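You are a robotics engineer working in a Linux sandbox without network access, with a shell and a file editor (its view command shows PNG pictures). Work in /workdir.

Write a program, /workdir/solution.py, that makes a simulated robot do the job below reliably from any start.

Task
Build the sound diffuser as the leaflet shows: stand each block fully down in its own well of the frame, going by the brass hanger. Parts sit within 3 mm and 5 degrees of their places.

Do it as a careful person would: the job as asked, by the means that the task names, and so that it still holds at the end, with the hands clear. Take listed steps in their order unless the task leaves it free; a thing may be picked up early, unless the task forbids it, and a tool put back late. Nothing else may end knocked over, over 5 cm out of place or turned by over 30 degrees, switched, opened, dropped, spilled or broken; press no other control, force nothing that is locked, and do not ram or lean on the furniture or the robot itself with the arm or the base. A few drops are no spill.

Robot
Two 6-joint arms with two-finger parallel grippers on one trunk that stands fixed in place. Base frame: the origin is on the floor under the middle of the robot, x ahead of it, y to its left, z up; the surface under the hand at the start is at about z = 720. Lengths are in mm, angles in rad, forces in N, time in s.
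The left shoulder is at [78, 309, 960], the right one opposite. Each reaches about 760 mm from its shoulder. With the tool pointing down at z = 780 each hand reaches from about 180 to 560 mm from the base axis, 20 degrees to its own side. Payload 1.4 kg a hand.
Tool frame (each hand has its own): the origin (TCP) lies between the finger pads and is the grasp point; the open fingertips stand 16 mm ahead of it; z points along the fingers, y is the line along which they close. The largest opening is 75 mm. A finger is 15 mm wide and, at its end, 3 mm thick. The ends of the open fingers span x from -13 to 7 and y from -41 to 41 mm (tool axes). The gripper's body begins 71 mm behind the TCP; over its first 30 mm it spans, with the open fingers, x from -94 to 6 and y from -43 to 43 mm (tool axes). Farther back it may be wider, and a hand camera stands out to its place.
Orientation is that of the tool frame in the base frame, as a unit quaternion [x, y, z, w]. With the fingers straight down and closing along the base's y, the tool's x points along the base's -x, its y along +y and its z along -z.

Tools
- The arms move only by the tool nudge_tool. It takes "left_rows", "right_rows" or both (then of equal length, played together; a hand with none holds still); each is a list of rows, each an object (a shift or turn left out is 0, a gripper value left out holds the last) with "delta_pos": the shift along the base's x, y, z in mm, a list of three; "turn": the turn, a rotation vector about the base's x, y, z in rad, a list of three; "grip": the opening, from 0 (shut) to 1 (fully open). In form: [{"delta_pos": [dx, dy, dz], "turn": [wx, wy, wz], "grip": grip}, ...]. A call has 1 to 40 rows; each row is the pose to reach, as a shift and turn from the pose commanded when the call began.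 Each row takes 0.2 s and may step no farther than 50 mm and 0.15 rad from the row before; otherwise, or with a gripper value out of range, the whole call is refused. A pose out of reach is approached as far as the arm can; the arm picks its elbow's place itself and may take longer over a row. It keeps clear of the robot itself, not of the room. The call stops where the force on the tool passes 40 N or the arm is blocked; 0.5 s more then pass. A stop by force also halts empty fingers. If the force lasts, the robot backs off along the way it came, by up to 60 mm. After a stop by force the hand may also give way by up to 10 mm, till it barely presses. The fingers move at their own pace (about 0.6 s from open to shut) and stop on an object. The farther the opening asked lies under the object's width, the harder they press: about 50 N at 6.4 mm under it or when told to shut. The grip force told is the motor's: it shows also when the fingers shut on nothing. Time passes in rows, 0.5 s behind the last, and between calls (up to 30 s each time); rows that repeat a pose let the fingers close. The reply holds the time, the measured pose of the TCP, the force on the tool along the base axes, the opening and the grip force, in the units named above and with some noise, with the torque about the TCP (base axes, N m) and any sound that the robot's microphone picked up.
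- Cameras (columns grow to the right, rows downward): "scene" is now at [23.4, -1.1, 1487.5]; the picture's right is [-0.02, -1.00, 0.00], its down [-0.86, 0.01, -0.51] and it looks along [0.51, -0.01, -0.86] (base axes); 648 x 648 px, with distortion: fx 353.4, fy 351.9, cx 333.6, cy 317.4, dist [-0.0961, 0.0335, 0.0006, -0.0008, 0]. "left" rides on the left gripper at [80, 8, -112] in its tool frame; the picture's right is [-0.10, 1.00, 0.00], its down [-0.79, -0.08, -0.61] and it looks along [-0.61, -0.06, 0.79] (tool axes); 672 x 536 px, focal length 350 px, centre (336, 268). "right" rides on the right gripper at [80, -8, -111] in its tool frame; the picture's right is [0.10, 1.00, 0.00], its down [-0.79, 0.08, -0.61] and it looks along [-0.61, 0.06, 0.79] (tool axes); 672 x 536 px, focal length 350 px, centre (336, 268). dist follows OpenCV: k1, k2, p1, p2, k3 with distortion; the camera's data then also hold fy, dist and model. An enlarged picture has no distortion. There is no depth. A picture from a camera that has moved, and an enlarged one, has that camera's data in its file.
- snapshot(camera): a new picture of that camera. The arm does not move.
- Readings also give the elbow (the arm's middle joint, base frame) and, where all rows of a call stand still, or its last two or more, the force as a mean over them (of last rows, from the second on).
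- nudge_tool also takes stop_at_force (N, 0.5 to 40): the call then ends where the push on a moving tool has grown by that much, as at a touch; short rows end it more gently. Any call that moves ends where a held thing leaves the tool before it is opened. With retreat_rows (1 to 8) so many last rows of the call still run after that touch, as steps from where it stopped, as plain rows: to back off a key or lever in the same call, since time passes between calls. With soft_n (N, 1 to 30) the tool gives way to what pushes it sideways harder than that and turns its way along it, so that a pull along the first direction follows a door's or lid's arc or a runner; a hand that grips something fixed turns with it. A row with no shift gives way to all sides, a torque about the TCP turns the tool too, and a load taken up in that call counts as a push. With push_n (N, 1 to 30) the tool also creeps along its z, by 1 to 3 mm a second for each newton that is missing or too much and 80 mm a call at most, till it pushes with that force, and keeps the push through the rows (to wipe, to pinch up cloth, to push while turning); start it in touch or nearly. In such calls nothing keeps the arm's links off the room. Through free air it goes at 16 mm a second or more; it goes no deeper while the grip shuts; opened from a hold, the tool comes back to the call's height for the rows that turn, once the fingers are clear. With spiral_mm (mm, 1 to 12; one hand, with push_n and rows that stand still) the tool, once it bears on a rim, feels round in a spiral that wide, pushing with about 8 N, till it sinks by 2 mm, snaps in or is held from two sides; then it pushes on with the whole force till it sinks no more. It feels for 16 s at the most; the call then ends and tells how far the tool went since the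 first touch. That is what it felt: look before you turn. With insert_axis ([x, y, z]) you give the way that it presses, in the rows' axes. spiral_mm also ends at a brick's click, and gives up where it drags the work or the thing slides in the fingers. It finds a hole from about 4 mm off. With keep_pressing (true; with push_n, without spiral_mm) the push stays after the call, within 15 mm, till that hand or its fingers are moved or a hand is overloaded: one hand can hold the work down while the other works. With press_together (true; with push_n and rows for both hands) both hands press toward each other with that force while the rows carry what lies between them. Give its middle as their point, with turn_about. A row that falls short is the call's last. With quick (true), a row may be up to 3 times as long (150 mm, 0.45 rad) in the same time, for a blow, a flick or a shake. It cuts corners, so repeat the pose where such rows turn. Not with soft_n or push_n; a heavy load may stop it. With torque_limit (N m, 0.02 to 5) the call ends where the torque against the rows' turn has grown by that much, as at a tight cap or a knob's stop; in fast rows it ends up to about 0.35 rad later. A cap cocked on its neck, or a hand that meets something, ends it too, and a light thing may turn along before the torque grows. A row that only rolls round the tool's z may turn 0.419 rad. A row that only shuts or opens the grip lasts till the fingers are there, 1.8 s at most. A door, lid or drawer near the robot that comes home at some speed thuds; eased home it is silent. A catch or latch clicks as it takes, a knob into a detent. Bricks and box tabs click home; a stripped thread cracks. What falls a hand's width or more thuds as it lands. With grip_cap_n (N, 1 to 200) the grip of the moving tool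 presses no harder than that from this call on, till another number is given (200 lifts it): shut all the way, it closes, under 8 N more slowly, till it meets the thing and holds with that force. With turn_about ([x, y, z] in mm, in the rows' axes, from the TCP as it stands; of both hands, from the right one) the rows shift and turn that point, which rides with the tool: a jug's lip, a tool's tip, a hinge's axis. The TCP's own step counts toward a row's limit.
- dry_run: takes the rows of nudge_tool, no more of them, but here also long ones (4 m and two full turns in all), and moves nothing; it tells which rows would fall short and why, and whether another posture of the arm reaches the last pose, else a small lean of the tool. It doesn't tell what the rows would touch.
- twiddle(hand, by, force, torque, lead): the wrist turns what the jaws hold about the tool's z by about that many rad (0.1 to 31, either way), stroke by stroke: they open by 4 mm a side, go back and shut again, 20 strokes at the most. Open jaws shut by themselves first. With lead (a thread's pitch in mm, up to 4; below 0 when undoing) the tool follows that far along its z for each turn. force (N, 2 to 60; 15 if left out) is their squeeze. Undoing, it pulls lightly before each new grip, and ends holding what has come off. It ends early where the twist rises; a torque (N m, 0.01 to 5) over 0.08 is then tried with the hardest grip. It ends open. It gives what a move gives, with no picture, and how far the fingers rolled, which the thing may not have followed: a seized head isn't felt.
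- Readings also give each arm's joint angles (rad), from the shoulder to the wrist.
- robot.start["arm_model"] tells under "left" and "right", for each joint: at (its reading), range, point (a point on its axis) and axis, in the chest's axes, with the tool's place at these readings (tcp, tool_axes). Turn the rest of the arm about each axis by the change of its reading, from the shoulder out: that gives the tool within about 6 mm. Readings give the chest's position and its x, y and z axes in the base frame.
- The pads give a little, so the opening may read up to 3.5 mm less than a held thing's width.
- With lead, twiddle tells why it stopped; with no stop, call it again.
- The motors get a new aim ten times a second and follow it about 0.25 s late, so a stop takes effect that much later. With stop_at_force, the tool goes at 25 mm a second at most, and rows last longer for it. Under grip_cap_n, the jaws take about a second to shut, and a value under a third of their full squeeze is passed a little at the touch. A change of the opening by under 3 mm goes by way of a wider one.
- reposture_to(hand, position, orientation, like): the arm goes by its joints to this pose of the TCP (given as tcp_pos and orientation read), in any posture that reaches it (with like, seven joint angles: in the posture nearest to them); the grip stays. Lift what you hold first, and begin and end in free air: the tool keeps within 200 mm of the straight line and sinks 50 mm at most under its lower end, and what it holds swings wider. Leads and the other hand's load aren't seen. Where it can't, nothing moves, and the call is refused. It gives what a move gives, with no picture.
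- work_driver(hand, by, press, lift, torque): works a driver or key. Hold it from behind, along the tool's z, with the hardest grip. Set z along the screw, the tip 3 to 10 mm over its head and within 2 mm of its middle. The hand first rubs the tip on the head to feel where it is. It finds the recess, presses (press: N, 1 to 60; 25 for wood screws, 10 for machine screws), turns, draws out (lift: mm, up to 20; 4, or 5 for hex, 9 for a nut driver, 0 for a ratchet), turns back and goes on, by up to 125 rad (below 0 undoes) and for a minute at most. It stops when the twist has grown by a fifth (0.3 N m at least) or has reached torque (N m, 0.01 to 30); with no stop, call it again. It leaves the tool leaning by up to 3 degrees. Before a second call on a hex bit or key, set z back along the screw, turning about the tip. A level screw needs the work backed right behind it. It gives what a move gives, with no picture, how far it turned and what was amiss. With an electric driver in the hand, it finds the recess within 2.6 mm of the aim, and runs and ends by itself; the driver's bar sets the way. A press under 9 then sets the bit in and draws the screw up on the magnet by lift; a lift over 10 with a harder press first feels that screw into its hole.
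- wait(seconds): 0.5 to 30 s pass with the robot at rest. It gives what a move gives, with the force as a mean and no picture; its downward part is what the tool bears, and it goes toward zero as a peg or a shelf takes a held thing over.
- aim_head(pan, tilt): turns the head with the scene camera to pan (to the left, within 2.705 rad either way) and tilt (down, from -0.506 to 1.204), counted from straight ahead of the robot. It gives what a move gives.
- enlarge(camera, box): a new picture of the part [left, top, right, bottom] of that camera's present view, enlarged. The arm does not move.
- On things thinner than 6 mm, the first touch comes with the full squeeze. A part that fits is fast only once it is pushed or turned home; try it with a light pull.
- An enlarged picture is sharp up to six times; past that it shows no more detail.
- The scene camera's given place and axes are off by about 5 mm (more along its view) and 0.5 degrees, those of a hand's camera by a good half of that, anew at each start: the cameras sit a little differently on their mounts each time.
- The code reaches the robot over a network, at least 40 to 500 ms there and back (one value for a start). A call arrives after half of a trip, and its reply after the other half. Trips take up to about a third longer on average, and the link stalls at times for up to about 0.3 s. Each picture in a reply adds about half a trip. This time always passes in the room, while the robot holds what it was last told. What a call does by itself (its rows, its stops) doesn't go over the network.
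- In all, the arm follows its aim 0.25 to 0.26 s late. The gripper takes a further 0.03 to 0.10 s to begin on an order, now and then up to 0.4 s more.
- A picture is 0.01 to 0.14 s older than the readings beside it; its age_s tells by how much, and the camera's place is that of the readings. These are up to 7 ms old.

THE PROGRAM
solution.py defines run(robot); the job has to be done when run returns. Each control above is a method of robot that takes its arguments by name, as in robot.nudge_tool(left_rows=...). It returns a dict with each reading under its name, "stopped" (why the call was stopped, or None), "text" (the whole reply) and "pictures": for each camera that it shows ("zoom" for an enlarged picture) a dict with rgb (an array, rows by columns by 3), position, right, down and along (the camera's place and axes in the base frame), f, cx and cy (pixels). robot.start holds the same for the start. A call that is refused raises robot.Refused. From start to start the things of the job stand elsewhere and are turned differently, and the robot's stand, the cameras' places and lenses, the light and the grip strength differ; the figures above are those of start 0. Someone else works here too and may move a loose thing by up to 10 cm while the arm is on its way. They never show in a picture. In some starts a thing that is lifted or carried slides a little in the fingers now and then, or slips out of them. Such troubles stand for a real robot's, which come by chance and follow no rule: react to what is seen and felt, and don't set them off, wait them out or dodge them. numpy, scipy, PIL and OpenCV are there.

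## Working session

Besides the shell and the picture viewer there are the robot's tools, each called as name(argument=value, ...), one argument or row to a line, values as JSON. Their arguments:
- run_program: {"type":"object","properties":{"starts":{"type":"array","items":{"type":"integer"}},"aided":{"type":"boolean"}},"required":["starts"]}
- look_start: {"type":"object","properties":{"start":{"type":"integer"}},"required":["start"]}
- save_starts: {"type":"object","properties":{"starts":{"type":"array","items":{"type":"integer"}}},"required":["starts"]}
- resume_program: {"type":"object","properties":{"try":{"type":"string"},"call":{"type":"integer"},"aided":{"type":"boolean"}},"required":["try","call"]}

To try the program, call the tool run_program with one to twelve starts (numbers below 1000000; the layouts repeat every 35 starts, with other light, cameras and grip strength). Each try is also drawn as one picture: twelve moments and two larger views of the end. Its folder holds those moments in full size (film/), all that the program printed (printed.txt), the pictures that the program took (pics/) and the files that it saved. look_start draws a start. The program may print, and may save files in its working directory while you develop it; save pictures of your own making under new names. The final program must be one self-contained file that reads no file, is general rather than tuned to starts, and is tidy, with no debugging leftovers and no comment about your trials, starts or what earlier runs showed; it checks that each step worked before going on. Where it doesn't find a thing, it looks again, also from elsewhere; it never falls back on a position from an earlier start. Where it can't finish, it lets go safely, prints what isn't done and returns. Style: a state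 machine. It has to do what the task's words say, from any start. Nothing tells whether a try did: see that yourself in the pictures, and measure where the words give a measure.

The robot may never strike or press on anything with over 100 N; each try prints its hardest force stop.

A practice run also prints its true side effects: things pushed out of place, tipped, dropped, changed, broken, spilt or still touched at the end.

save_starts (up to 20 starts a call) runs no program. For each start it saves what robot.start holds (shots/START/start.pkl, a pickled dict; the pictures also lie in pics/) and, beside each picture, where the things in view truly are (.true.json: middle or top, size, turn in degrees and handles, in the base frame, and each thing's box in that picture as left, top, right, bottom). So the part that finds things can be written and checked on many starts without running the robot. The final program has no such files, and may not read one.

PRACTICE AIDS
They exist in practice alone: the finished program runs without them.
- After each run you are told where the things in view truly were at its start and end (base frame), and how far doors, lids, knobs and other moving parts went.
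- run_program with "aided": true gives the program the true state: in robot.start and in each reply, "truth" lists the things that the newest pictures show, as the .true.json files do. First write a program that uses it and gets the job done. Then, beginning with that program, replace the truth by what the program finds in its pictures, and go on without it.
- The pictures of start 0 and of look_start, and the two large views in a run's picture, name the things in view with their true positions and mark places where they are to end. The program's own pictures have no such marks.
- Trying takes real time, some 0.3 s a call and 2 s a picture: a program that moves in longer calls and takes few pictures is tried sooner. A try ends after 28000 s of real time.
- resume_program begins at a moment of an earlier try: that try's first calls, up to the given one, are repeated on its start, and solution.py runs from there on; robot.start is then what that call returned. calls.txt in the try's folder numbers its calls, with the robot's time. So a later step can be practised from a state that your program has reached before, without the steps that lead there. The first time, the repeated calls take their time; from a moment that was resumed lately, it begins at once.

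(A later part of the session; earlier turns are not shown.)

```bash
cd /workdir && cat src/z_job.py
```

```text
# ---------------------------------------------------------------- the job

PARKED = {"left": pose(tool_axes(20 * DEG, 12 * DEG), (320, 510, 960)),
          "right": pose(tool_axes(-25 * DEG, 12 * DEG), (305, -570, 960))}
GUARD_FORCE = 16.0
MOST_STEPS = 500
MOST_MISSES = 4

State = enum.Enum("State", "CLEAR SURVEY SEARCH CHOOSE INSPECT CALIBRATE APPROACH GRASP SHOVE CARRY INSERT SET_DOWN "
                           "RELEASE RECOVER GIVE_UP DONE")


class Job:
    """The state machine. Each state is the method of its name, and gives the next state."""

    def __init__(self, robot):
        self.robot = robot
        self.arms = [Arm(robot, hand) for hand in SIDE]
        self.head = Head(robot)
        self.scene = Scene()
        self.plan = None  # the colour for each well
        self.hanger_found = False
        self.sides_seen = np.zeros(4)  # how much of a hanger's place has been seen at each side of the frame
        self.suspects = []  # points where a missing block may be
        self.searched_for = None
        self.transfer = None
        self.misses = 0  # how often the held block has failed to go into its well

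    def run(self):
        state, steps = State.CLEAR, 0
        while state is not State.DONE:
            note_state(self, state) #DBG
            steps += 1
            try:
                state = getattr(self, state.name.lower())()
            except (self.robot.Refused, ValueError, cv2.error) as trouble:
                print(f"The step {state.name} failed: {trouble}")
                state, steps = State.DONE if state is State.GIVE_UP else State.CLEAR, steps + 20
            if steps > MOST_STEPS and state in (State.CLEAR, State.CHOOSE, State.CARRY):
                state = State.GIVE_UP

    # -------- what there is to do

    @property
    def arm(self):
        return self.transfer.arm

    @property
    def block(self):
        return self.transfer.block

    @property
    def obstacles(self):
        return self.scene.besides(self.block)

    def holder(self):
        return next((arm for arm in self.arms if arm.load), None)

    def open_wells(self):
        """The wells that lack their block, in the leaflet's order and, within a step, from the back."""
        right = [block.well for block in self.scene.seated if block.colour == self.plan[block.well]]
        return sorted(set(WELLS) - set(right),
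                      key=lambda well: (BLOCK_HEIGHT[self.plan[well]], -self.scene.frame.mouth(well)[0, 3]))

    def unknown(self):
        """The names of the things that have not been found."""
        if not self.scene.frame:
            return ["frame"]
        return (["leaflet's plan"] * (not self.plan) + ["hanger"] * (not self.hanger_found)
                + [f"{colour} block" for colour in self.scene.missing()])

    def read_directions(self, picture):
        """Takes from a picture what is still unknown of the leaflet's plan and of the hanger's side."""
        self.plan = self.plan or read_plan(picture)
        if not self.hanger_found:
            seen, brass = self.scene.hanger_signs(picture).T
            note("hanger", seen, brass) #DBG
            self.sides_seen = np.maximum(self.sides_seen, seen)
            if brass.max() > 0.3 + np.sort(brass)[-2]:
                self.set_hanger(brass.argmax())

    def set_hanger(self, side):
        self.hanger_found = True
        self.scene.frame.pose = self.scene.frame.pose @ QUARTER_TURNS[side]
        for block in self.scene.seated:
            block.well = self.scene.frame.well_of(block)

    def hiding_places(self):
        """Groups of points to look at for what is unknown, the likeliest first."""
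        frame = self.scene.frame
        if frame and not self.hanger_found:
            yield to_world(frame.pose @ QUARTER_TURNS[self.sides_seen.argmin()], HANGER)
        for point in self.suspects:
            yield point + grid((-30, 0, 30), (-30, 0, 30), (0, 30))
        for point in grid((650, 480, 310), (-150, 150, -450, 450), [TABLE_Z + 40]):
            yield point + grid(spaced(-80, 80, 40), spaced(-140, 140, 40), [0])

    def travel(self, arm, goal):
        """Takes a hand to a pose by a way that passes over everything; gives the reason if it was stopped."""
        return arm.move(*route(arm, goal, [], SAFE_LEVEL), step=40)

    def park(self, arm):
        for _ in range(3):
            if length(difference(arm.pose, PARKED[arm.hand])[0]) > 30:
                self.travel(arm, PARKED[arm.hand])

    def set_back(self):
        """Remembers that the block could not be taken in this way, and starts over."""
        self.arm.setbacks.append(self.transfer.source @ self.transfer.grasp)
        self.block.doubtful = True
        return State.CLEAR

    # -------- states

    def clear(self):
        """Takes the hands up and out of the head camera's view."""
        for arm in self.arms:
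            self.park(arm)
        return State.RECOVER if self.holder() and not self.holder().feels_block() else State.SURVEY

    def survey(self):
        """Finds everything afresh with the head camera."""
        picture, scene = self.head.overview(), self.scene
        note_before(None, scene, None, picture) #DBG
        before = scene.frame and scene.frame.pose
        scene.find_frame(picture)
        if scene.frame:
            scene.find_blocks(picture)
            if before is None:
                self.head.calibrate(picture, scene)
            elif length(difference(before, scene.frame.pose)[1]) > 20 * DEG:
                self.hanger_found, self.sides_seen = False, np.zeros(4)
            self.read_directions(picture)
            self.suspects = [picture.on_plane(pixel, TABLE_Z + 40) for _, pixel in scene.unexplained(picture)]
        scene.bare_spots = bare_spots(picture)
        note_survey(self, picture) #DBG
        if not self.unknown():
            self.searched_for = None
        return State.SEARCH if self.unknown() not in ([], self.searched_for) else State.CHOOSE

    def search(self):
        """Looks from elsewhere for what the survey has not shown."""
        for picture in self.other_views():
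            if self.scene.frame or self.scene.find_frame(picture):
                self.scene.add_blocks(picture)
                self.read_directions(picture)
            if not self.unknown():
                break
        if not self.hanger_found and (self.sides_seen > 0.5).sum() == 3:
            self.set_hanger(self.sides_seen.argmin())
        self.searched_for = self.unknown()
        self.head.aim()
        for arm in self.arms:
            self.park(arm)
        return State.CHOOSE

    def other_views(self):
        """Pictures with the head turned, and then from the free hands."""
        for pan, tilt in ((-0.1, 0.75), (0.5, 1.0), (-0.7, 1.0)):
            self.head.aim(pan, tilt)
            yield self.head.overview()
        for points, arm in itertools.product(self.hiding_places(), reversed(self.arms)):
            tool, seen = best_view(arm, points, self.scene.things)
            if not arm.load and seen.mean() > 0.15:
                self.learn_arm(arm)
                self.travel(arm, tool)
                yield arm.look(self.scene, self.scene.frame)[0] if self.scene.frame else arm.picture()
                self.park(arm)

    def choose(self):
        """Decides on the next transfer."""
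        if not (self.plan and self.hanger_found):
            return State.GIVE_UP
        if self.holder():
            return State.CARRY
        if any(block.doubtful for block in self.scene.loose):
            return State.INSPECT
        wells = self.open_wells()
        if not wells:
            return State.DONE
        colour = self.plan[wells[0]]
        movable = [block for block in self.scene.blocks if not block.well or block.well in wells]
        self.transfer = next_transfer(self.arms, self.scene, [well for well in wells if self.plan[well] == colour],
                                      [block for block in movable if block.colour == colour], movable)
        if not self.transfer:
            return State.GIVE_UP
        note("plan", desc(self.transfer)) #DBG
        self.block.pose = self.transfer.source
        return State.APPROACH if self.arm.table else State.CALIBRATE

    def inspect(self):
        """Settles the pose of a fallen or puzzling block by adding a hand camera's view to the head's."""
        block = next(block for block in self.scene.loose if block.doubtful)
        block.doubtful = False
        views = {arm: best_view(arm, block.surface(20), self.scene.besides(block)) for arm in self.arms}
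        arm = max(views, key=lambda arm: views[arm][1].mean() - length(block.centre - arm.linkage.base) / 1000)
        self.learn_arm(arm)
        self.travel(arm, views[arm][0])
        arm.look(self.scene, self.scene.frame)
        close_up = arm.look(self.scene, self.scene.frame, around(block, 60))[0]
        self.park(arm)
        self.scene.refit([close_up, self.head.overview()], block)
        return State.CHOOSE

    def calibrate(self):
        """Before an arm's first transfer: learns how it is off its readings, then plans again with that."""
        self.learn_arm(self.arm)
        self.park(self.arm)
        return State.CHOOSE

    def learn_arm(self, arm):
        if arm.table:
            return
        arm.grip(FULL_OPENING)
        things = sorted(self.scene.things or [WORK_AREA], key=lambda thing: length(thing.centre - arm.linkage.base))
        for subjects, swing in ((things[:3], 0), ([self.scene.frame or WORK_AREA], -20), (things, 20)):
            points = np.concatenate([around(thing, 5) for thing in subjects])
            self.travel(arm, best_view(arm, points, [], swing * arm.linkage.side)[0])
            arm.calibrate_camera()
            if self.scene.frame:
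                arm.look(self.scene, self.scene.frame)

    def looks_as_planned(self):
        """Looks whether the block to be taken and its neighbours are where the transfer expects them."""
        arm, block = self.arm, self.block
        shares = arm.look(self.scene, block)[1]
        shift, turn = difference(self.transfer.source, block.pose)
        gone = [thing for thing in shares if shares[thing] < 0.15 and thing.distance(block.centre) < 180]
        if (gone or shares.get(block, 1) < 0.7) and not arm.setbacks_at(block.pose @ self.transfer.grasp):
            return False
        return shares.get(block, 1) > 0.45 and length(shift) < 15 and length(turn) < 12 * DEG

    def fly_over(self):
        """Takes the open hand to where it sees the block from above; tells whether all is as planned."""
        tool = self.block.pose @ self.transfer.grasp
        over = raised(self.arm, tool, max(SAFE_LEVEL - 10, self.block.top() + 40))
        back = tool[:3, 2] * (1, 1, 0) * (over - tool)[2, 3] * 0.7
        self.arm.grip(FULL_OPENING)
        return not self.travel(self.arm, self.arm.drawn_in(shifted(over, -back))) and self.looks_as_planned()

    def approach(self):
        """Brings the fingers just over the block, looking on the way whether it is still there."""
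        arm, block, grasp = self.arm, self.block, self.transfer.grasp
        if not self.fly_over():
            return self.set_back()
        gap = clearance((block.pose @ grasp)[None], arm.gripper.fingers(BLOCK_WIDTH), self.obstacles)[0]
        spare = np.clip(gap / 2, 3.5, 12)
        opening = BLOCK_WIDTH + 2 * spare if self.transfer.push is None else 0
        waypoints = route(arm, drawn_off(arm, block.pose @ grasp, block.top() + 10), self.obstacles, block.top() + 30)
        for _ in range(5):
            if arm.move(*waypoints, step=15, trim=0.8, opening=opening) or not self.looks_as_planned():
                break
            hover = drawn_off(arm, block.pose @ grasp, block.top() + 10)
            shift, turn = difference(arm.pose, hover)
            if abs(shift @ arm.pose[:3, 1]) < 0.4 * spare and length(shift[:2]) < 6 and length(turn) < 3 * DEG:
                return State.GRASP if self.transfer.push is None else State.SHOVE
            waypoints = [shifted(hover, 10 * Z), hover]
        return self.set_back()

    def shove(self):
        """Lowers the shut fingers beside the block and pushes it gently."""
        arm, push = self.arm, self.transfer.push
        start = self.block.pose @ self.transfer.grasp
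        arm.move(start, step=8, trim=0.7, stop_at_force=GUARD_FORCE)
        if length(difference(arm.pose, start)[0]) < 8:
            arm.move(shifted(start, push), step=8, trim=0, stop_at_force=GUARD_FORCE)
            arm.move(shifted(arm.pose, 4 * Z - 10 * unit(push)), trim=0)
        return self.set_back()

    def grasp(self):
        """Lowers the fingers around the block, shuts them and lifts it a little."""
        arm, block = self.arm, self.block
        tool = block.pose @ self.transfer.grasp
        for _ in range(2):
            if length(difference(arm.pose, tool)[0]) > 1.8:
                arm.move(tool, step=8, trim=0.7, stop_at_force=GUARD_FORCE)
        note("at grasp", d6(tool, arm.pose)) #DBG
        if length(difference(arm.pose, tool)[0]) > 7:
            return self.set_back()
        opening = arm.opening
        arm.grip(0)
        if not arm.feels_block():
            arm.let_go(opening)
            return self.set_back()
        block.pose = squeezed(block.pose, arm.pose)
        arm.take(block)
        self.misses = 0
        arm.move(shifted(arm.pose, 20 * Z), step=10, trim=0)
        if not arm.feels_block():
            return State.RECOVER
        arm.look(self.scene, self.scene.frame, around(block, 25))
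        return State.CARRY

    def carry(self):
        """Carries the block over its well or, if it cannot well go there as it is held, over the bare table."""
        arm, well, place = self.arm, self.transfer.well, self.transfer.target
        planner = Planner(self.arms, self.scene, self.block, slack=MOST_SLACK)
        onward = planner.to_well(well) if well else planner.to_place(place)
        if not onward or onward.cost > 2 * EASY or well and self.misses >= MOST_MISSES:
            onward = planner.aside() or onward
        if not onward:
            return State.GIVE_UP
        self.transfer = onward
        note("carry", desc(self.transfer)) #DBG
        stopped = arm.move(*route(arm, onward.target @ arm.grasp, self.obstacles, TABLE_Z + 40)[:-1], step=25)
        if not arm.feels_block():
            return State.RECOVER
        shares = arm.look(self.scene, self.scene.frame)[1]
        near = [share for thing, share in shares.items() if thing.distance(onward.target[:3, 3]) < 120]
        changed = min(near, default=1) < 0.15 or onward.well and shares.get(self.scene.frame, 1) < 0.6
        if stopped or changed and not arm.setbacks_at(onward.target @ arm.grasp):
            arm.setbacks.append(onward.target @ arm.grasp)
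            return State.CLEAR
        if not arm.grasp_known:
            return State.CARRY
        return State.INSERT if onward.well else State.SET_DOWN

    def over_well(self, height):
        """The tool's pose for the held block's foot at a height over its well's mouth."""
        seats = self.scene.frame.seat(self.transfer.well, self.block.colour) @ SYMMETRIES
        seat = max(seats, key=lambda seat: np.trace(seat[:3, :3].T @ self.transfer.target[:3, :3]))
        return shifted(seat, (WELL_DEPTH + height) * Z) @ self.arm.grasp

    def foot_over_well(self):
        """Looks where the held block's foot is, in the axes of its well's mouth; None if the view is amiss."""
        mouth = self.scene.frame.mouth(self.transfer.well)
        points = np.r_[around(self.block, 5), to_world(mouth, grid((-70, 70), (-70, 70), [0]))]
        shares = self.arm.look(self.scene, self.scene.frame, points)[1]
        marks = [shares[thing] for thing in (self.scene.frame, *self.scene.seated) if thing in shares]
        least = 0.3 if self.arm.setbacks_at(self.over_well(-WELL_DEPTH)) else 0.55
        if shares.get(self.block, 1) < 0.35 or max(marks, default=1) < least:
            return None
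        return to_local(self.scene.frame.mouth(self.transfer.well), self.block.foot())

    def insert(self):
        """Lines the block up with its well by sight, and lowers it until it is as deep as the fingers allow."""
        arm, frame = self.arm, self.scene.frame
        mouth = frame.mouth(self.transfer.well)[:3, 3]
        gate = max(thing.top() for thing in (frame, *self.scene.seated) if thing.distance(mouth) < 50) - frame.top()
        seat = Berth(self.block, self.transfer.target, self.obstacles, self.transfer.well)
        heights = [gate + 12]
        for attempt in range(14):
            # Coming down the same way each time makes the joints lag the same way, so that can be trimmed out.
            arm.move(*map(self.over_well, heights), step=8, trim=0.85 * (heights[-1] > 0), stop_at_force=GUARD_FORCE)
            if not arm.feels_block():
                return State.RECOVER
            foot = self.foot_over_well()
            if foot is None:
                break
            drop = seat.crowding(arm.gripper, self.over_well(-WELL_DEPTH)[None], RELEASE_OPENING)[1][0]
            deepest = drop - WELL_DEPTH
            off, askew = np.abs(foot[:2]).max(), length(difference(arm.pose, self.over_well(0))[1])
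            entered, pressed = foot[2] < -3 and off < 4 and askew < 3.5 * DEG, heights[-1] < deepest
            if entered and foot[2] < (-5 if pressed else min(deepest + 4, -7)):
                return State.RELEASE
            if entered and not pressed:
                heights = [min(deepest, heights[-1] - 4)]
            elif heights[-1] < 0 or not arm.grasp_known:
                break
            elif foot[2] > max(gate, 7):
                heights = [gate + 4, 3] if off < 6 and askew < 4 * DEG else [gate + 22, gate + 12]
            elif off < 1.3 + 0.07 * attempt and askew < 2 * DEG:
                heights = [max(deepest, -9)]
            else:
                heights = [13, 3]
        self.misses += 1
        arm.setbacks.append(self.over_well(-WELL_DEPTH))
        arm.move(shifted(arm.pose, 20 * Z), step=10, trim=0)
        return State.CLEAR if foot is None else State.CARRY

    def set_down(self):
        """Lowers the block until it touches the table."""
        arm, target = self.arm, self.transfer.target
        arm.move(shifted(target, 14 * Z) @ arm.grasp, step=15, trim=0.8)
        for _ in range(2):
            if arm.feels_block() and self.block.bottom() > TABLE_Z + 4:
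                arm.move(shifted(target, -4 * Z) @ arm.grasp, step=3, trim=0, stop_at_force=10)
        return State.RELEASE if arm.feels_block() else State.RECOVER

    def release(self):
        """Lets go, draws the fingers off and looks how the block stands."""
        arm, block = self.arm, self.block
        note("release", block.foot()[2] - self.scene.frame.top() + WELL_DEPTH, arm.force) #DBG
        arm.let_go(RELEASE_OPENING if self.transfer.well else FULL_OPENING)
        arm.move(raised(arm, arm.pose, block.top() + 8), step=10, trim=0)
        if self.transfer.well:
            block.pose, block.well = self.scene.frame.seat(self.transfer.well, block.colour), self.transfer.well
            if arm.look(self.scene, block)[1].get(block, 1) < 0.6 or not self.scene.frame.well_of(block):
                block.pose, block.well = shifted(block.pose, 6 * Z), None
                if arm.look(self.scene, block)[1].get(block, 0) < 0.6:
                    self.scene.blocks.remove(block)
                block.well = self.scene.frame.well_of(block)
        return State.CLEAR

    def recover(self):
        """The block has left the fingers: rises, and has it looked for."""
        self.scene.blocks.remove(self.block)
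        self.arm.let_go(RELEASE_OPENING)
        return State.CLEAR

    def give_up(self):
        """Puts down what is held, takes the hands away and tells what isn't done."""
        arm = self.holder()
        if arm:
            arm.move(shifted(arm.pose, (TABLE_Z - arm.load.bottom()) * Z), step=5, trim=0, stop_at_force=12)
            arm.let_go(RELEASE_OPENING)
        if self.unknown():
            print("Not found:", ", ".join(self.unknown()))
        if self.plan and self.hanger_found:
            undone = [self.plan[well] for well in self.open_wells()]
            print("Not done: these blocks are not fully down in their wells:", ", ".join(undone))
        else:
            print("Not done: the blocks could not be given their wells.")
        for arm in self.arms:
            self.park(arm)
        return State.DONE


def around(box, margin):
    """The corners of a box that is larger by a margin."""
    return Box(box.pose, 2 * (box.half + margin)).corners()


def squeezed(place, tool):
    """A block's pose once the shutting fingers have centred it and turned its faces to their pads."""
    closing = tool[:3, 1]
    face = max([*place[:3, :2].T, *-place[:3, :2].T], key=lambda normal: normal @ closing)
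    centre = place[:3, 3] - closing * (closing @ (place - tool)[:3, 3])
    return pose(turned(np.cross(face, closing)) @ place[:3, :3], centre)


def run(robot):
    Job(robot).run()
```

```bash
cd /workdir && cat src/g_plan.py src/a_base.py; cat dev/sab.py dev/sum.py dev/c4.py
```

```text
# ---------------------------------------------------------------- planning

SAFE_LEVEL = TABLE_Z + 135  # above everything that stands on the table or in the frame
BETWEEN_ARMS = np.array([350.0, 0.0, TABLE_Z])
RELEASE_OPENING = BLOCK_WIDTH + 9
RUN_UP = 18.0  # how far from a block the fingertips start a push
MOST_SLACK = 2.0
EXTRA_TRANSFER = 2.5  # the cost of handling a block once more
EASY = 6.0  # a transfer that costs less is made without looking for a way to ease it
SYMMETRIES = np.array([turn @ pose(turned(flip * X)) for flip in (0, np.pi) for turn in QUARTER_TURNS])


def clearance(tools, points, obstacles, enough=30.0):
    """For each tool pose, the least distance from some points of the tool to the obstacles."""
    placed = at_each(tools, points)
    gaps = np.full(placed.shape[:2], enough)
    for box in obstacles:
        reach = length(box.half) + enough
        near = placed[..., 2] < box.top() + enough
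        for axis in (0, 1):
            near &= np.abs(placed[..., axis] - box.centre[axis]) < reach
        gaps[near] = np.minimum(gaps[near], box.distance(placed[near]))
    return gaps.min(axis=1)


def shortfall(values, wanted, least):
    """A cost that grows from 0 to 1 as values fall from wanted to least, and is endless below that."""
    return np.where(values < least, np.inf, np.maximum(wanted - values, 0) / (wanted - least))


def bulk(arm):
    """Points on the hand and on what it holds, in tool axes."""
    points = arm.gripper.points(arm.opening if arm.load else FULL_OPENING)
    return np.r_[points, to_local(arm.pose, arm.load.surface(12))] if arm.load else points


def raised(arm, tool, level):
    """A tool pose, lifted until no part of the hand or its load is below a level."""
    return shifted(tool, max(0.0, level - to_world(tool, bulk(arm))[:, 2].min()) * Z)


def drawn_off(arm, tool, level):
    """A tool pose, moved up along the flats of the fingers until no part of the hand is below a level."""
    up = Z - tool[2, 1] * tool[:3, 1]
    return shifted(tool, up / up[2] * (raised(arm, tool, level) - tool)[2, 3])


def route(arm, goal, obstacles, lowest):
    """Waypoints up, across and down to a goal, no higher than the obstacles call for."""
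    gap, points = 30 if arm.load else 20, bulk(arm)
    shift, turn = difference(arm.pose, goal)
    shares = np.linspace(0, 1, 2 + int(max(length(shift[:2]) / 120, length(turn) / 0.3)))
    for level in np.arange(lowest, SAFE_LEVEL + 100, 8):
        straight = between(raised(arm, arm.pose, level), raised(arm, goal, level), shares)
        way = [arm.drawn_in(raised(arm, tool, level)) for tool in straight]
        passed = np.concatenate([between(*leg, np.linspace(0, 1, 12)) for leg in zip(way, way[1:])])
        if clearance(passed, points, [TABLE_WITH_TRAYS, *obstacles]).min() >= gap:
            break
    return [*way, goal]


def best_view(arm, points, things, swing=0):
    """The high tool pose whose camera sees most of some points, and which of them it sees.

    Among equally good ones it has the points in the middle and its heading swung by so many degrees from outward.
    """
    options = grid(range(-80, 81, 10), range(-100, 101, 20), (-15, 0, 15, 30), range(250, 650, 25), (55, 130))
    azimuth, turn, lean, radius, height = options.T
    tools = np.tile(np.eye(4), (len(options), 1, 1))
    tools[:, :3, :3] = Rotation.from_euler("ZY", np.c_[azimuth + turn, -lean] * DEG).as_matrix() @ TOOL_DOWN
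    tools[:, :2, 3] = arm.linkage.base[:2] + radius[:, None] * np.c_[np.cos(azimuth * DEG), np.sin(azimuth * DEG)]
    tools[:, 2, 3] = SAFE_LEVEL + height
    usable = arm.linkage.room(tools) > 0.15
    for hull in arm.gripper.hulls(FULL_OPENING):
        x, y, _ = at_each(tools, hull).T
        usable &= ((200 < x) & (x < 690) & (np.abs(y - 150 * arm.linkage.side) < 450)).all(axis=0)
    tools, costs = tools[usable], (np.abs(turn - swing) / 1000 + np.abs(lean - 15) / 1000 + height / 2000)[usable]
    cameras = tools @ arm.mount
    right, down, depth = np.moveaxis((points - cameras[:, None, :3, 3]) @ cameras[:, :3, :3], -1, 0)
    off_middle = np.maximum(np.abs(right) / 0.8, np.abs(down + 0.33 * depth) / 0.33) / np.maximum(depth, 1)
    seen = (off_middle < 1) & (depth < 550)
    for thing in things:
        seen &= ~thing.hides(cameras[:, None, :3, 3], points, 2)
    best = ((seen * (1 - 0.2 * off_middle ** 2)).mean(axis=1) * (1 - costs)).argmax()
    return tools[best], seen[best]


def grasps_of(block):
    """Tool poses, in a block's axes, that take it near its upper end or in its middle, with their costs."""
    depths = sorted({5.0, 8.0, 13.0, 20.0, block.half[2]})
    leans, depths, offsets = grid(np.arange(-90, 90, 5) * DEG, depths, (-9, 0, 9)).T
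    tools = np.array([pose(tool_axes(0, lean), (offset, 0, block.half[2] - depth))
                      for lean, depth, offset in zip(leans, depths, offsets)])
    return tools, 1.2 * ((np.minimum(depths, 32) - 20) / 15) ** 2 + 0.08 * np.abs(offsets)


def strain(arm, tools, slack):
    """The cost of each tool pose for the arm's joints, and of the setbacks that it has had there."""
    above = tools + np.outer(np.r_[Z, 0], (0, 0, 0, 70))
    room = np.minimum(arm.linkage.room(tools), arm.linkage.room(above))
    return (2 * shortfall(room, 0.24, 0.1 - 0.02 * slack) ** 2 + 0.15 * arm.linkage.angles(tools)[..., 5] ** 2
            + 1.5 * arm.setbacks_at(tools))


class Berth:
    """A pose in which a block stands or could stand. With slack, the hand may come so much nearer to things."""

    def __init__(self, block, place, obstacles, well=None, slack=0.0):
        self.box, self.obstacles, self.well, self.slack = Box(place, 2 * block.half), obstacles, well, slack

    def serve(self, arm, grasps):
        """For each grasp: the cost of serving the berth with it in the best way, and the block's pose for that."""
        places = self.box.pose @ SYMMETRIES
        tools = places[:, None] @ grasps
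        leans = np.arcsin(np.clip(-tools[..., 2, 0], -1, 1)) / DEG
        costs = strain(arm, tools, self.slack) + ((leans - 12) / 36) ** 2
        if self.well:
            # Leant back, the camera looks along the block and cannot tell whether it is upright.
            costs += (np.maximum(leans - 42, 0) / 10) ** 2 + shortfall(leans, -2, -17)
        costs[(tools[..., 2, 2] > -0.2) | (np.abs(tools[..., 2, 1]) > 0.72)] = np.inf
        usable = np.isfinite(costs)
        costs[usable] += self.crowding(arm.gripper, tools[usable], RELEASE_OPENING if self.well else BLOCK_WIDTH)[0]
        return costs.min(axis=0), places[costs.argmin(axis=0)]

    def crowding(self, gripper, tools, opening):
        """The cost of what is near the hand at each tool pose, and how far above it the fingers have to let go."""
        fingers = gripper.fingers(opening)
        gaps, drops = clearance(tools, fingers, self.obstacles), np.zeros(len(tools))
        if self.well:
            tools = tools.copy()
            for _ in range(6):
                tight = gaps < 1.5
                drops[tight] += 2
                tools[tight, 2, 3] += 2
                gaps[tight] = clearance(tools[tight], fingers, self.obstacles, 2.0)
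            costs = 0.6 * shortfall(-drops, 0, -8 - self.slack)
        else:
            lowest = at_each(tools, fingers)[..., 2].min(axis=1)
            costs = 3 * shortfall(gaps, 18, 4.5 - self.slack) ** 2
            costs += shortfall(lowest, TABLE_Z + TRAY_RIM + 4, min(self.box.bottom(), TABLE_Z + TRAY_FLOOR) + 3)
        floor = at_each(tools, gripper.body)[..., 2].min(axis=1) - TABLE_Z - TRAY_RIM + 4
        body_gaps = np.minimum(clearance(tools, gripper.body, [TRUNK, *self.obstacles]), floor)
        return costs + 2 * shortfall(body_gaps, 22, 6 - self.slack) ** 2, drops

    def is_free(self):
        """Whether the block can come down into this place."""
        column = np.array([shifted(self.box.pose, height * Z) for height in (0, 40, 80)])
        loose = [thing for thing in self.obstacles if isinstance(thing, Block) and thing.well in (None, self.well)]
        return clearance(column, to_local(self.box.pose, self.box.surface(10)), loose).min() > 3 - self.slack


@dataclasses.dataclass
class Transfer:
    """An arm takes a block from one pose to another. grasp is the tool's pose in the block's axes.

    With a push, the shut fingers start at grasp and shove the block by that shift.
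    """

    arm: Arm
    block: Block
    grasp: np.ndarray
    source: np.ndarray
    target: np.ndarray
    cost: float
    well: tuple = None
    push: np.ndarray = None


def cheapest(transfers):
    return min(filter(None, transfers), key=lambda transfer: transfer.cost, default=None)


def first_of(transfers):
    return next(filter(None, transfers), None)


def followed_by(first, second):
    """The first of two transfers at the cost of both, if both can be made."""
    return first and second and dataclasses.replace(first, cost=first.cost + second.cost + EXTRA_TRANSFER)


class Planner:
    """Finds transfers for one block, as if the ignored thing were gone."""

    def __init__(self, arms, scene, block, ignored=None, slack=0.0):
        self.arms, self.scene, self.block, self.slack = arms, scene, block, slack
        self.obstacles = scene.besides(block, ignored)
        self.grasps, self.grasp_costs = grasps_of(block)
        self.source, self.served = self.berth(block.pose), {}

    def berth(self, place, well=None):
        return Berth(self.block, place, self.obstacles, well, self.slack)

    def serve(self, berth, arm):
        if (berth, arm) not in self.served:
            self.served[berth, arm] = berth.serve(arm, self.grasps)
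        return self.served[berth, arm]

    def least_cost(self, berth):
        return min(self.serve(berth, arm)[0].min() for arm in self.arms)

    def link(self, source, target):
        """The best transfer between two berths, if there is one."""
        holder = next((arm for arm in self.arms if arm.load is self.block), None)
        if holder and source is self.source:
            (cost,), (place,) = target.serve(holder, holder.grasp[None])
            usable = np.isfinite(cost) and holder.reaches(place @ holder.grasp)
            return Transfer(holder, self.block, holder.grasp, None, place, cost, target.well) if usable else None
        found = []
        for arm in self.arms:
            take_costs, sources = self.serve(source, arm)
            if np.isinf(take_costs).all():
                continue
            put_costs, targets = self.serve(target, arm)
            costs = take_costs + put_costs + self.grasp_costs
            for k in np.argsort(costs)[:min(30, np.isfinite(costs).sum())]:
                grasp, places = self.grasps[k], (sources[k], targets[k])
                if all(arm.reaches(shifted(place @ grasp, lift * Z)) for place in places for lift in (0, 50)):
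                    found.append(Transfer(arm, self.block, grasp, *places, costs[k], target.well))
                    break
        return cheapest(found)

    def spots(self, near, count):
        """Some roomy places on the bare table, well apart and as near to a point as may be."""
        spots = self.scene.bare_spots
        room = np.min([thing.distance(spots + 20 * Z) for thing in self.obstacles], axis=0)
        costs = length((spots - near)[:, :2]) + 150 * shortfall(room, 110, 58)
        for _ in range(count):
            if np.isinf(costs).all():
                return
            spot = spots[costs.argmin()]
            costs[length(spots - spot) < 70] = np.inf
            yield spot

    def resting(self, spot, rotation):
        return self.berth(pose(rotation, spot + np.abs(rotation[2]) @ self.block.half * Z))

    def by_way_of(self, berth, onward):
        """The transfer to a berth from which one of the onward berths can be served, at the cost of both."""
        first = self.link(self.source, berth)
        return first and followed_by(first, cheapest(self.link(berth, target) for target in onward))

    def to_place(self, place):
        return self.link(self.source, self.berth(place)) if self.berth(place).is_free() else None

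    def to_well(self, well):
        """Takes the block into a well or, if that is too hard, to a place on the table from which it is easier."""
        seat = self.berth(self.scene.frame.seat(well, self.block.colour), well)
        if not seat.is_free():
            return None
        direct = self.link(self.source, seat)
        if self.block.held or direct and direct.cost < 2 + EXTRA_TRANSFER:
            return direct
        if np.isinf(self.least_cost(self.source) + self.least_cost(seat)):
            return None
        relays = [self.by_way_of(self.resting(spot, turn), [seat])
                  for spot in self.spots(BETWEEN_ARMS, 3) for turn in STANDING[:5:4]]
        stood_up = self.stand_up()
        return cheapest([direct, *relays, stood_up and dataclasses.replace(stood_up, cost=stood_up.cost + EASY)])

    def stand_up(self):
        """Stands a lying block on the table, or else lays it where an arm can do so."""
        if self.block.tilt() < 30 * DEG:
            return None
        moves = []
        for arm in self.arms:
            for spot in self.spots(arm.front, 2):
                offset = spot - arm.linkage.base
                outward = turned(np.arctan2(offset[1], offset[0]) * Z)
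                # A squat block may be let go on its edge: it settles on its end.
                leans = (0, 20 * DEG) if self.block.half[2] < self.block.half[0] else (0,)
                berths = [self.resting(spot, outward @ turned(lean * Y)) for lean in leans]
                moves += [self.link(self.source, berth) for berth in berths]
                moves.append(self.by_way_of(self.resting(spot, outward @ turned(90 * DEG * Y)), berths))
        return cheapest(moves)

    def aside(self):
        """Takes the block to a place where it is in nobody's way; it is laid down only if it cannot be stood."""
        spots = [spot for arm in self.arms for spot in self.spots(arm.front, 2)
                 if self.block.held or length((spot - self.block.centre)[:2]) > 60]

        def put(stances):
            return cheapest(self.link(self.source, self.resting(spot, turn)) for spot in spots for turn in stances)

        return put(STANDING[:5:4]) or self.stand_up() or put(LYING[::4])

    def shove(self):
        """Pushes a block that no hand can take, so that it turns or comes away from what is near it."""
        block, moves = self.block, []
        first, second = np.argsort(np.abs(block.pose[2, :3]))[:2]
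        inertia = (block.half[first] ** 2 + block.half[second] ** 2) / 3
        skin = to_local(block.pose, block.surface(10))
        least_gap = min(clearance(block.pose[None], skin, self.obstacles)[0] - 1, 3)
        for (across, along), sign, end, distance in itertools.product(
                ((first, second), (second, first)), (-1, 1), (-1, 0, 1), (25, 50)):
            inward, offset = sign * block.pose[:3, across], end * (block.half[along] - 10) * block.pose[:3, along]
            direction, share = unit(inward * (1, 1, 0)), distance / (offset @ offset + inertia)
            place = pose(turned(0.8 * share * np.cross(offset, direction) * Z) @ block.pose[:3, :3],
                         block.centre + share * inertia * direction)
            if clearance(place[None], skin, self.obstacles)[0] < least_gap:
                continue
            arm, tool, cost = self.pusher(block.centre + offset - block.half[across] * inward, direction, distance)
            if np.isfinite(cost):
                cost += min(self.least_cost(self.berth(place)), 4 * EASY + length(place[:3, 3] - BETWEEN_ARMS) / 5)
                moves.append(Transfer(arm, block, inverse(block.pose) @ tool, block.pose, place, cost + distance / 50,
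                                      push=(RUN_UP + distance) * direction))
        return cheapest(moves)

    def pusher(self, point, direction, distance):
        """The best arm and tool pose from which shut fingertips push a point of the block, and the cost."""
        options = grid(range(-120, 121, 15), range(-15, 61, 15)) * DEG
        tools = np.array([pose(tool_axes(*option), point - RUN_UP * direction) for option in options])
        tools = tools @ pose(position=-8 * Z)
        found = []
        for arm in self.arms:
            hand, costs = arm.gripper.points(0), np.abs(options[:, 1])
            for lift in (0, 20, 40):
                lifted = pose(position=lift * Z) @ tools
                costs += shortfall(clearance(lifted, hand, [self.block, *self.obstacles]), RUN_UP - 5, 6) / 3
            for gone in (0, RUN_UP, RUN_UP + distance):
                pushing = pose(position=gone * direction) @ tools
                costs += (strain(arm, pushing, 0) + self.source.crowding(arm.gripper, pushing, 0)[0]) / 3
            found.append((arm, tools[costs.argmin()], costs.min()))
        return min(found, key=lambda entry: entry[2])


def next_transfer(arms, scene, wells, due, movable):
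    """The transfer that does most for getting one of the due blocks into one of the wells, the first if it can be."""
    on_frame = [block for block in movable if block.bottom() > TABLE_Z + TRAY_RIM + 3]
    due = [block for block in due if block in on_frame] or due

    def filling(ignored=None, slack=0.0):
        planners = [Planner(arms, scene, block, ignored, slack) for block in due if block is not ignored]
        return first_of(cheapest(planner.to_well(well) for planner in planners) for well in wells)

    def aside(block, slack=0.0):
        return Planner(arms, scene, block, slack=slack).aside()

    best = cheapest(aside(block) for block in on_frame if block not in due) or filling()
    if best and best.cost < EASY:
        return best
    needed = [*due, *(Box(scene.frame.mouth(well), (WELL_WIDTH, WELL_WIDTH, 200)) for well in wells)]
    gaps = {block: min(box.distance(block.surface(10)).min() for box in needed if box is not block)
            for block in movable}
    near = sorted((block for block in movable if gaps[block] < 45), key=gaps.get)
    for block in near:
        eased = filling(ignored=block)
        if eased and (not best or eased.cost + EXTRA_TRANSFER < best.cost):
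            best = cheapest([best, followed_by(aside(block), eased)])
    return (best or filling(slack=MOST_SLACK)
            or cheapest(Planner(arms, scene, block).shove() for block in due if not block.well and not aside(block))
            or first_of(aside(block, MOST_SLACK) for block in near + due)
            or cheapest(Planner(arms, scene, block).shove() for block in near if not block.well))
"""Builds the sound diffuser: stands nine blocks in the wells of the frame as the leaflet shows.

The head camera finds the frame, its hanger, the blocks and the leaflet's plan. The arms' readings are too
rough for the wells, so every grasp and every insertion is steered by fitting box models of the things to
the hand camera's pictures. A state machine (Job, at the end) runs the steps and checks each of them.

Lengths are in mm and angles in rad. A pose is a 4 x 4 matrix; a twist is (shift, turn) about the origin.
"""
import dataclasses
import enum
import itertools

import cv2
import numpy as np
from scipy.optimize import linear_sum_assignment
from scipy.spatial.transform import Rotation

DEG = np.pi / 180
X, Y, Z = np.eye(3)

TABLE_Z = 720.0
TRAY_FLOOR = 5.0
TRAY_RIM = 12.0
BLOCK_WIDTH = 45.0
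BLOCK_CHAMFER = 2.0
BLOCK_HEIGHT = {"brown": 40.0, "yellow": 60.0, "blue": 80.0, "red": 100.0}  # in the order of the leaflet's steps
BLOCK_COUNT = {"brown": 2, "yellow": 3, "blue": 2, "red": 2}
FRAME_WIDTH = 165.0
FRAME_HEIGHT = 36.0
WELL_PITCH = 50.4
WELL_WIDTH = 46.4
WELL_DEPTH = 18.0
WELLS = list(itertools.product((-1, 0, 1), repeat=2))


# ---------------------------------------------------------------- geometry

def pose(rotation=np.eye(3), position=(0, 0, 0)):
    matrix = np.eye(4)
    matrix[:3, :3] = rotation
    matrix[:3, 3] = position
    return matrix


def turned(vector):
    return Rotation.from_rotvec(vector).as_matrix()


def turn_of(rotation):
    return Rotation.from_matrix(rotation).as_rotvec()


def inverse(matrix):
    return pose(matrix[:3, :3].T, -matrix[:3, :3].T @ matrix[:3, 3])


def shifted(matrix, shift):
    return pose(matrix[:3, :3], matrix[:3, 3] + shift)


def to_world(matrix, points):
    return points @ matrix[:3, :3].T + matrix[:3, 3]


def at_each(matrices, points):
    """The points as placed by each of several poses."""
    return points @ np.swapaxes(matrices[:, :3, :3], 1, 2) + matrices[:, None, :3, 3]


def to_local(matrix, points):
    return (points - matrix[:3, 3]) @ matrix[:3, :3]


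def length(vectors):
    return np.linalg.norm(vectors, axis=-1)


def unit(vectors):
    return vectors / (length(vectors)[..., None] + 1e-12)


def difference(start, end):
    """The shift and the turn that lead from one pose to another."""
    return end[:3, 3] - start[:3, 3], turn_of(end[:3, :3] @ start[:3, :3].T)


def twists(centre, shifts=(), turns=()):
    """Twists, as columns, for the given shifts and for the given turns about centre."""
    columns = [np.r_[shift, 0, 0, 0] for shift in shifts] + [np.r_[np.cross(centre, turn), turn] for turn in turns]
    return np.array(columns, float).T


def motions(rows, centre):
    """The rigid motions for small twists (one a row), exact in their turn about centre."""
    result = np.tile(np.eye(4), (len(rows), 1, 1))
    result[:, :3, :3] = turned(rows[:, 3:])
    result[:, :3, 3] = rows[:, :3] + np.cross(rows[:, 3:], centre) + centre - result[:, :3, :3] @ centre
    return result


def grid(*axes):
    return np.array(list(itertools.product(*axes)), float)


def spaced(low, high, step):
    return np.linspace(low, high, max(2, int(round((high - low) / step)) + 1))
class _Sab(_Spy):
    def nudge_tool(s,**k):
        call=_Spy.__getattr__(s,'nudge_tool');key='left_rows' if 'left_rows' in k else 'right_rows';rows=k[key]
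        if 'rng' not in _LAST: _LAST['rng']=np.random.default_rng(int(abs(np.asarray(s.start['pictures']['scene']['rgb']).sum())));_LAST['drops']=0
        if _LAST.get('state')=='CARRY' and len(rows)>6 and _LAST['drops']<6 and _LAST['rng'].random()<0.38:
            _LAST['drops']+=1;n=int(_LAST['rng'].integers(0,len(rows)-3));note('SABOTAGE',n,len(rows));rows=[dict(r) for r in rows[:n+2]]
            for r in rows[n:]: r['grip']=0.75
            call(**{key:rows});r=dict(call(**{key:[{'grip':0}]}));r['stopped']='sabotage';return r
        return call(**k)
def run(robot): Job(_Sab(robot)).run()
# compact story of runs
import re,sys
for run in sys.argv[1:]:
    out=[];st=None;n=0
    for l in open(f'/workdir/runs/{run}/log.txt'):
        m=re.search(r'== (\w+) #(\d+)',l)
        if m:
            if st=='INSERT': out.append('i%d'%n)
            if st in('APPROACH','GRASP','CARRY','INSERT') and m[1]=='CLEAR': out.append('!%s@%s'%(st[:3],last))
            st=m[1];n=0
            if st in('INSPECT','SEARCH','SHOVE','GIVE_UP','DONE'): out.append(st+'#'+m[2])
            if st=='RECOVER': out.append('DROP')
        m=re.search(r' (d\d\d\d) ',l)
        if m: n+=1;last=m[1]
        m=re.search(r'plan (\w)\w+ (\w\w)\w*->(\(.*?\)|\[.*?\]) \((l-?\d+) .* (c\S+)\)',l)
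        if m: out.append('| %s%s%s%s%s'%(m[1].upper(),m[2],m[3].replace(' ','') if m[3][0]=='(' else '>',m[4],' '+m[5] if float(m[5][1:])>5 else ''))
        if 'carry' in l and '->[' in l and out and '>' not in [o for o in out if o[0]=='|'][-1]: out.append('aside')
        if 'SABOTAGE' in l: out.append('sab')
        if 'SLID' in l: out.append('slid')
        if 'STOP' in l and 'sabotage' not in l: out.append('stop'+st[:3])
        if ' gone ' in l: out.append('gone:'+l.split()[2][:2])
    print(run,' '.join(out))
exec(open('/workdir/dev/rep.py').read())
import os
D=[]
for run in sorted(x for x in os.listdir('runs') if x[:3] in sys.argv[1:]):
    offs=[];rows=[];mv=None
    for r in records(run):
        if r['kind']=='move': mv=r;continue
        if r['kind']!='look' or r['state'] not in('CARRY','INSERT'):continue
        b0=next(t for t in r['before'] if t[3]);b1=next(t for t in r['after'] if t[3])
        xs=[x for x in r['truth'] or [] if x['name'].startswith(b0[0])]
        if not xs: continue
        x=min(xs,key=lambda x:length(x['centre']-b1[1][:3,3]))
        a=arm_of(r,scene_of(r['before']));pred=a.pose@inverse(r['tool'])@b1[1]
        offs.append(b1[1][:3,3]-x['centre']);rows.append((run,r['n'],r['state'],a.linkage.angles(r['reading']),pred[:3,3]-x['centre'],mv['force'],d6(mv['command'],mv['reading'])))
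    if rows:
        o=np.median(offs,axis=0);D+=[(*w[:4],w[4]-o,*w[5:]) for w in rows]
q=np.array([d[3][2] for d in D]);e=np.array([length(d[4]) for d in D])
for lo,hi in zip([0,.6,.7,.75,.8,.85,.9,1,1.2,1.5],[.6,.7,.75,.8,.85,.9,1,1.2,1.5,3]):
    m=(q>=lo)&(q<hi)
    if m.any(): print(lo,hi,m.sum(),np.percentile(e[m],[50,90,100]))
for d in D:
    if 11<length(d[4])<60: print(*d)
```

```bash
cd /workdir && sed -n 1,110p src/d_robot.py
```

```text
# ---------------------------------------------------------------- model of the robot

SIDE = {"left": 1, "right": -1}
FULL_OPENING = 75.0
UPPER_ARM, FOREARM, FOREARM_BEND, WRIST_LINK = 264.0, 252.2, 0.2402, 74.0
SHOULDER_OFFSET = 20.0
WRIST_IN_TOOL = np.array([-44.0, 0.0, -166.3])
# A finger from its tip to its root, in tool axes: z, x of its back edge, thickness.
FINGER = np.array([(16, -4, 2.4), (12, -9, 3.0), (2, -16.8, 4.9), (-12, -28.3, 7.4), (-17, -33, 8.9),
                   (-37, -56, 17.4), (-45, -76, 21), (-50, -96, 23), (-64, -96, 24)])
FINGER_FRONT = 6.4
TOOL_DOWN = np.diag([-1.0, 1.0, -1.0])


def finger_section(z):
    """The x of a finger's back edge and its thickness at z."""
    return (np.interp(-z, -FINGER[:, 0], FINGER[:, k]) for k in (1, 2))


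def tool_axes(heading, lean):
    """The tool pointing down, leant forward about its closing line, with forward at the heading."""
    return turned(heading * Z) @ turned(-lean * Y) @ TOOL_DOWN


def between(start, end, shares):
    """Tool poses on the straight way between two; the heading never passes through backward."""
    shares = np.asarray(shares)[:, None]
    first, last = Rotation.from_matrix([start[:3, :3] @ TOOL_DOWN, end[:3, :3] @ TOOL_DOWN]).as_euler("ZYX")
    poses = np.tile(np.eye(4), (len(shares), 1, 1))
    poses[:, :3, :3] = Rotation.from_euler("ZYX", first + shares * (last - first)).as_matrix() @ TOOL_DOWN
    poses[:, :3, 3] = start[:3, 3] + shares * (end - start)[:3, 3]
    return poses


class Gripper:
    """The shape of a hand, in its tool frame."""

    def __init__(self, side):
        self.parts = [Box(pose(position=centre), size) for centre, size in (
            ((-45, 0, -75), (102, 92, 26)), ((-54, 0, -140), (80, 60, 110)),
            ((30, 5 * side, -122), (100, 16, 10)), ((87, 8 * side, -122), (30, 24, 30)))]
        finger = []
        for z in np.r_[16:-20:-4, -20:-65:-7]:
            back, thickness = finger_section(z)
            finger += [(x, y, z) for x in spaced(back, FINGER_FRONT, 6 if z > -20 else 12) for y in (0, thickness)]
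        self.finger = np.array(finger)
        self.body = np.concatenate([part.surface(18) for part in self.parts])

    def fingers(self, opening):
        finger = self.finger + opening / 2 * Y
        return np.r_[finger, finger * (1, -1, 1)]

    def points(self, opening):
        return np.r_[self.fingers(opening), self.body]

    def hulls(self, opening, camera=True):
        hulls = [part.corners() for part in self.parts[:None if camera else 2]]
        for sign, rows in itertools.product((-1, 1), (FINGER[:5], FINGER[4:6], FINGER[5:])):
            hulls.append(np.array([(x, sign * (opening / 2 + y), z) for z, back, thickness in rows
                                   for x in (back, FINGER_FRONT) for y in (0, thickness)]))
        return hulls


class Fingertips:
    """The open fingers' silhouette in their own camera."""

    colour = "dark"

    def __init__(self, opening):
        self.pose = np.eye(4)
        z = np.arange(13.0, -26.0, -1.0)
        back, thickness = finger_section(z)
        outer = np.c_[np.full_like(z, FINGER_FRONT), opening / 2 + thickness, z]
        inner = np.c_[back, np.full_like(z, opening / 2), z][z > -8]
        end = np.array([(FINGER_FRONT - 1, opening / 2 + y, FINGER[0, 0]) for y in (0.9, 1.2, 1.5)])
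        points = np.r_[outer, inner, end]
        outward = np.repeat([Y, -Y, X], [len(outer), len(inner), len(end)], axis=0)
        along = np.concatenate([np.gradient(part, axis=0) for part in (outer, inner, end)])
        self.points, self.outward, self.along = (np.r_[a, a * (1, -1, 1)] for a in (points, outward, along))

    def outline(self, eye):
        outward = unit(np.cross(self.along, eye - self.points))
        outward *= np.sign((outward * self.outward).sum(axis=1))[:, None]
        return Outline(self.points, outward, np.full(len(outward), CONTOUR))


def corner_angle(first, second, opposite):
    """A triangle's angle between two of its sides."""
    return np.arccos(np.clip((first ** 2 + second ** 2 - opposite ** 2) / (2 * first * second), -1, 1))


class Linkage:
    """An arm's kinematics: a turret, three parallel joints, a swivel and a roll."""

    def __init__(self, hand, start):
        model = start["arm_model"][hand]
        self.side = SIDE[hand]
        self.base = np.array(start["chest position"]) + (*model["point"][0][:2], 0)
        self.limits = np.delete(model["range"], 2, axis=0)

    def angles(self, tool):
        """The joint angles for a tool pose, or for each of several."""
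        x, y, z = np.moveaxis(tool[..., :3, :3] @ WRIST_IN_TOOL + tool[..., :3, 3] - self.base, -1, 0)
        azimuth = np.arctan2(y, x)
        # The tool's axes seen from above: their real parts point outward, their imaginary parts across.
        flat = (tool[..., 0, :3] + 1j * tool[..., 1, :3]) * np.exp(-1j * azimuth)[..., None]
        pitch, swivel = np.arctan2(-tool[..., 2, 2], flat[..., 2].real), np.arcsin(np.clip(flat[..., 2].imag, -1, 1))
        roll = np.arctan2(flat[..., 0].imag, flat[..., 1].imag)
```

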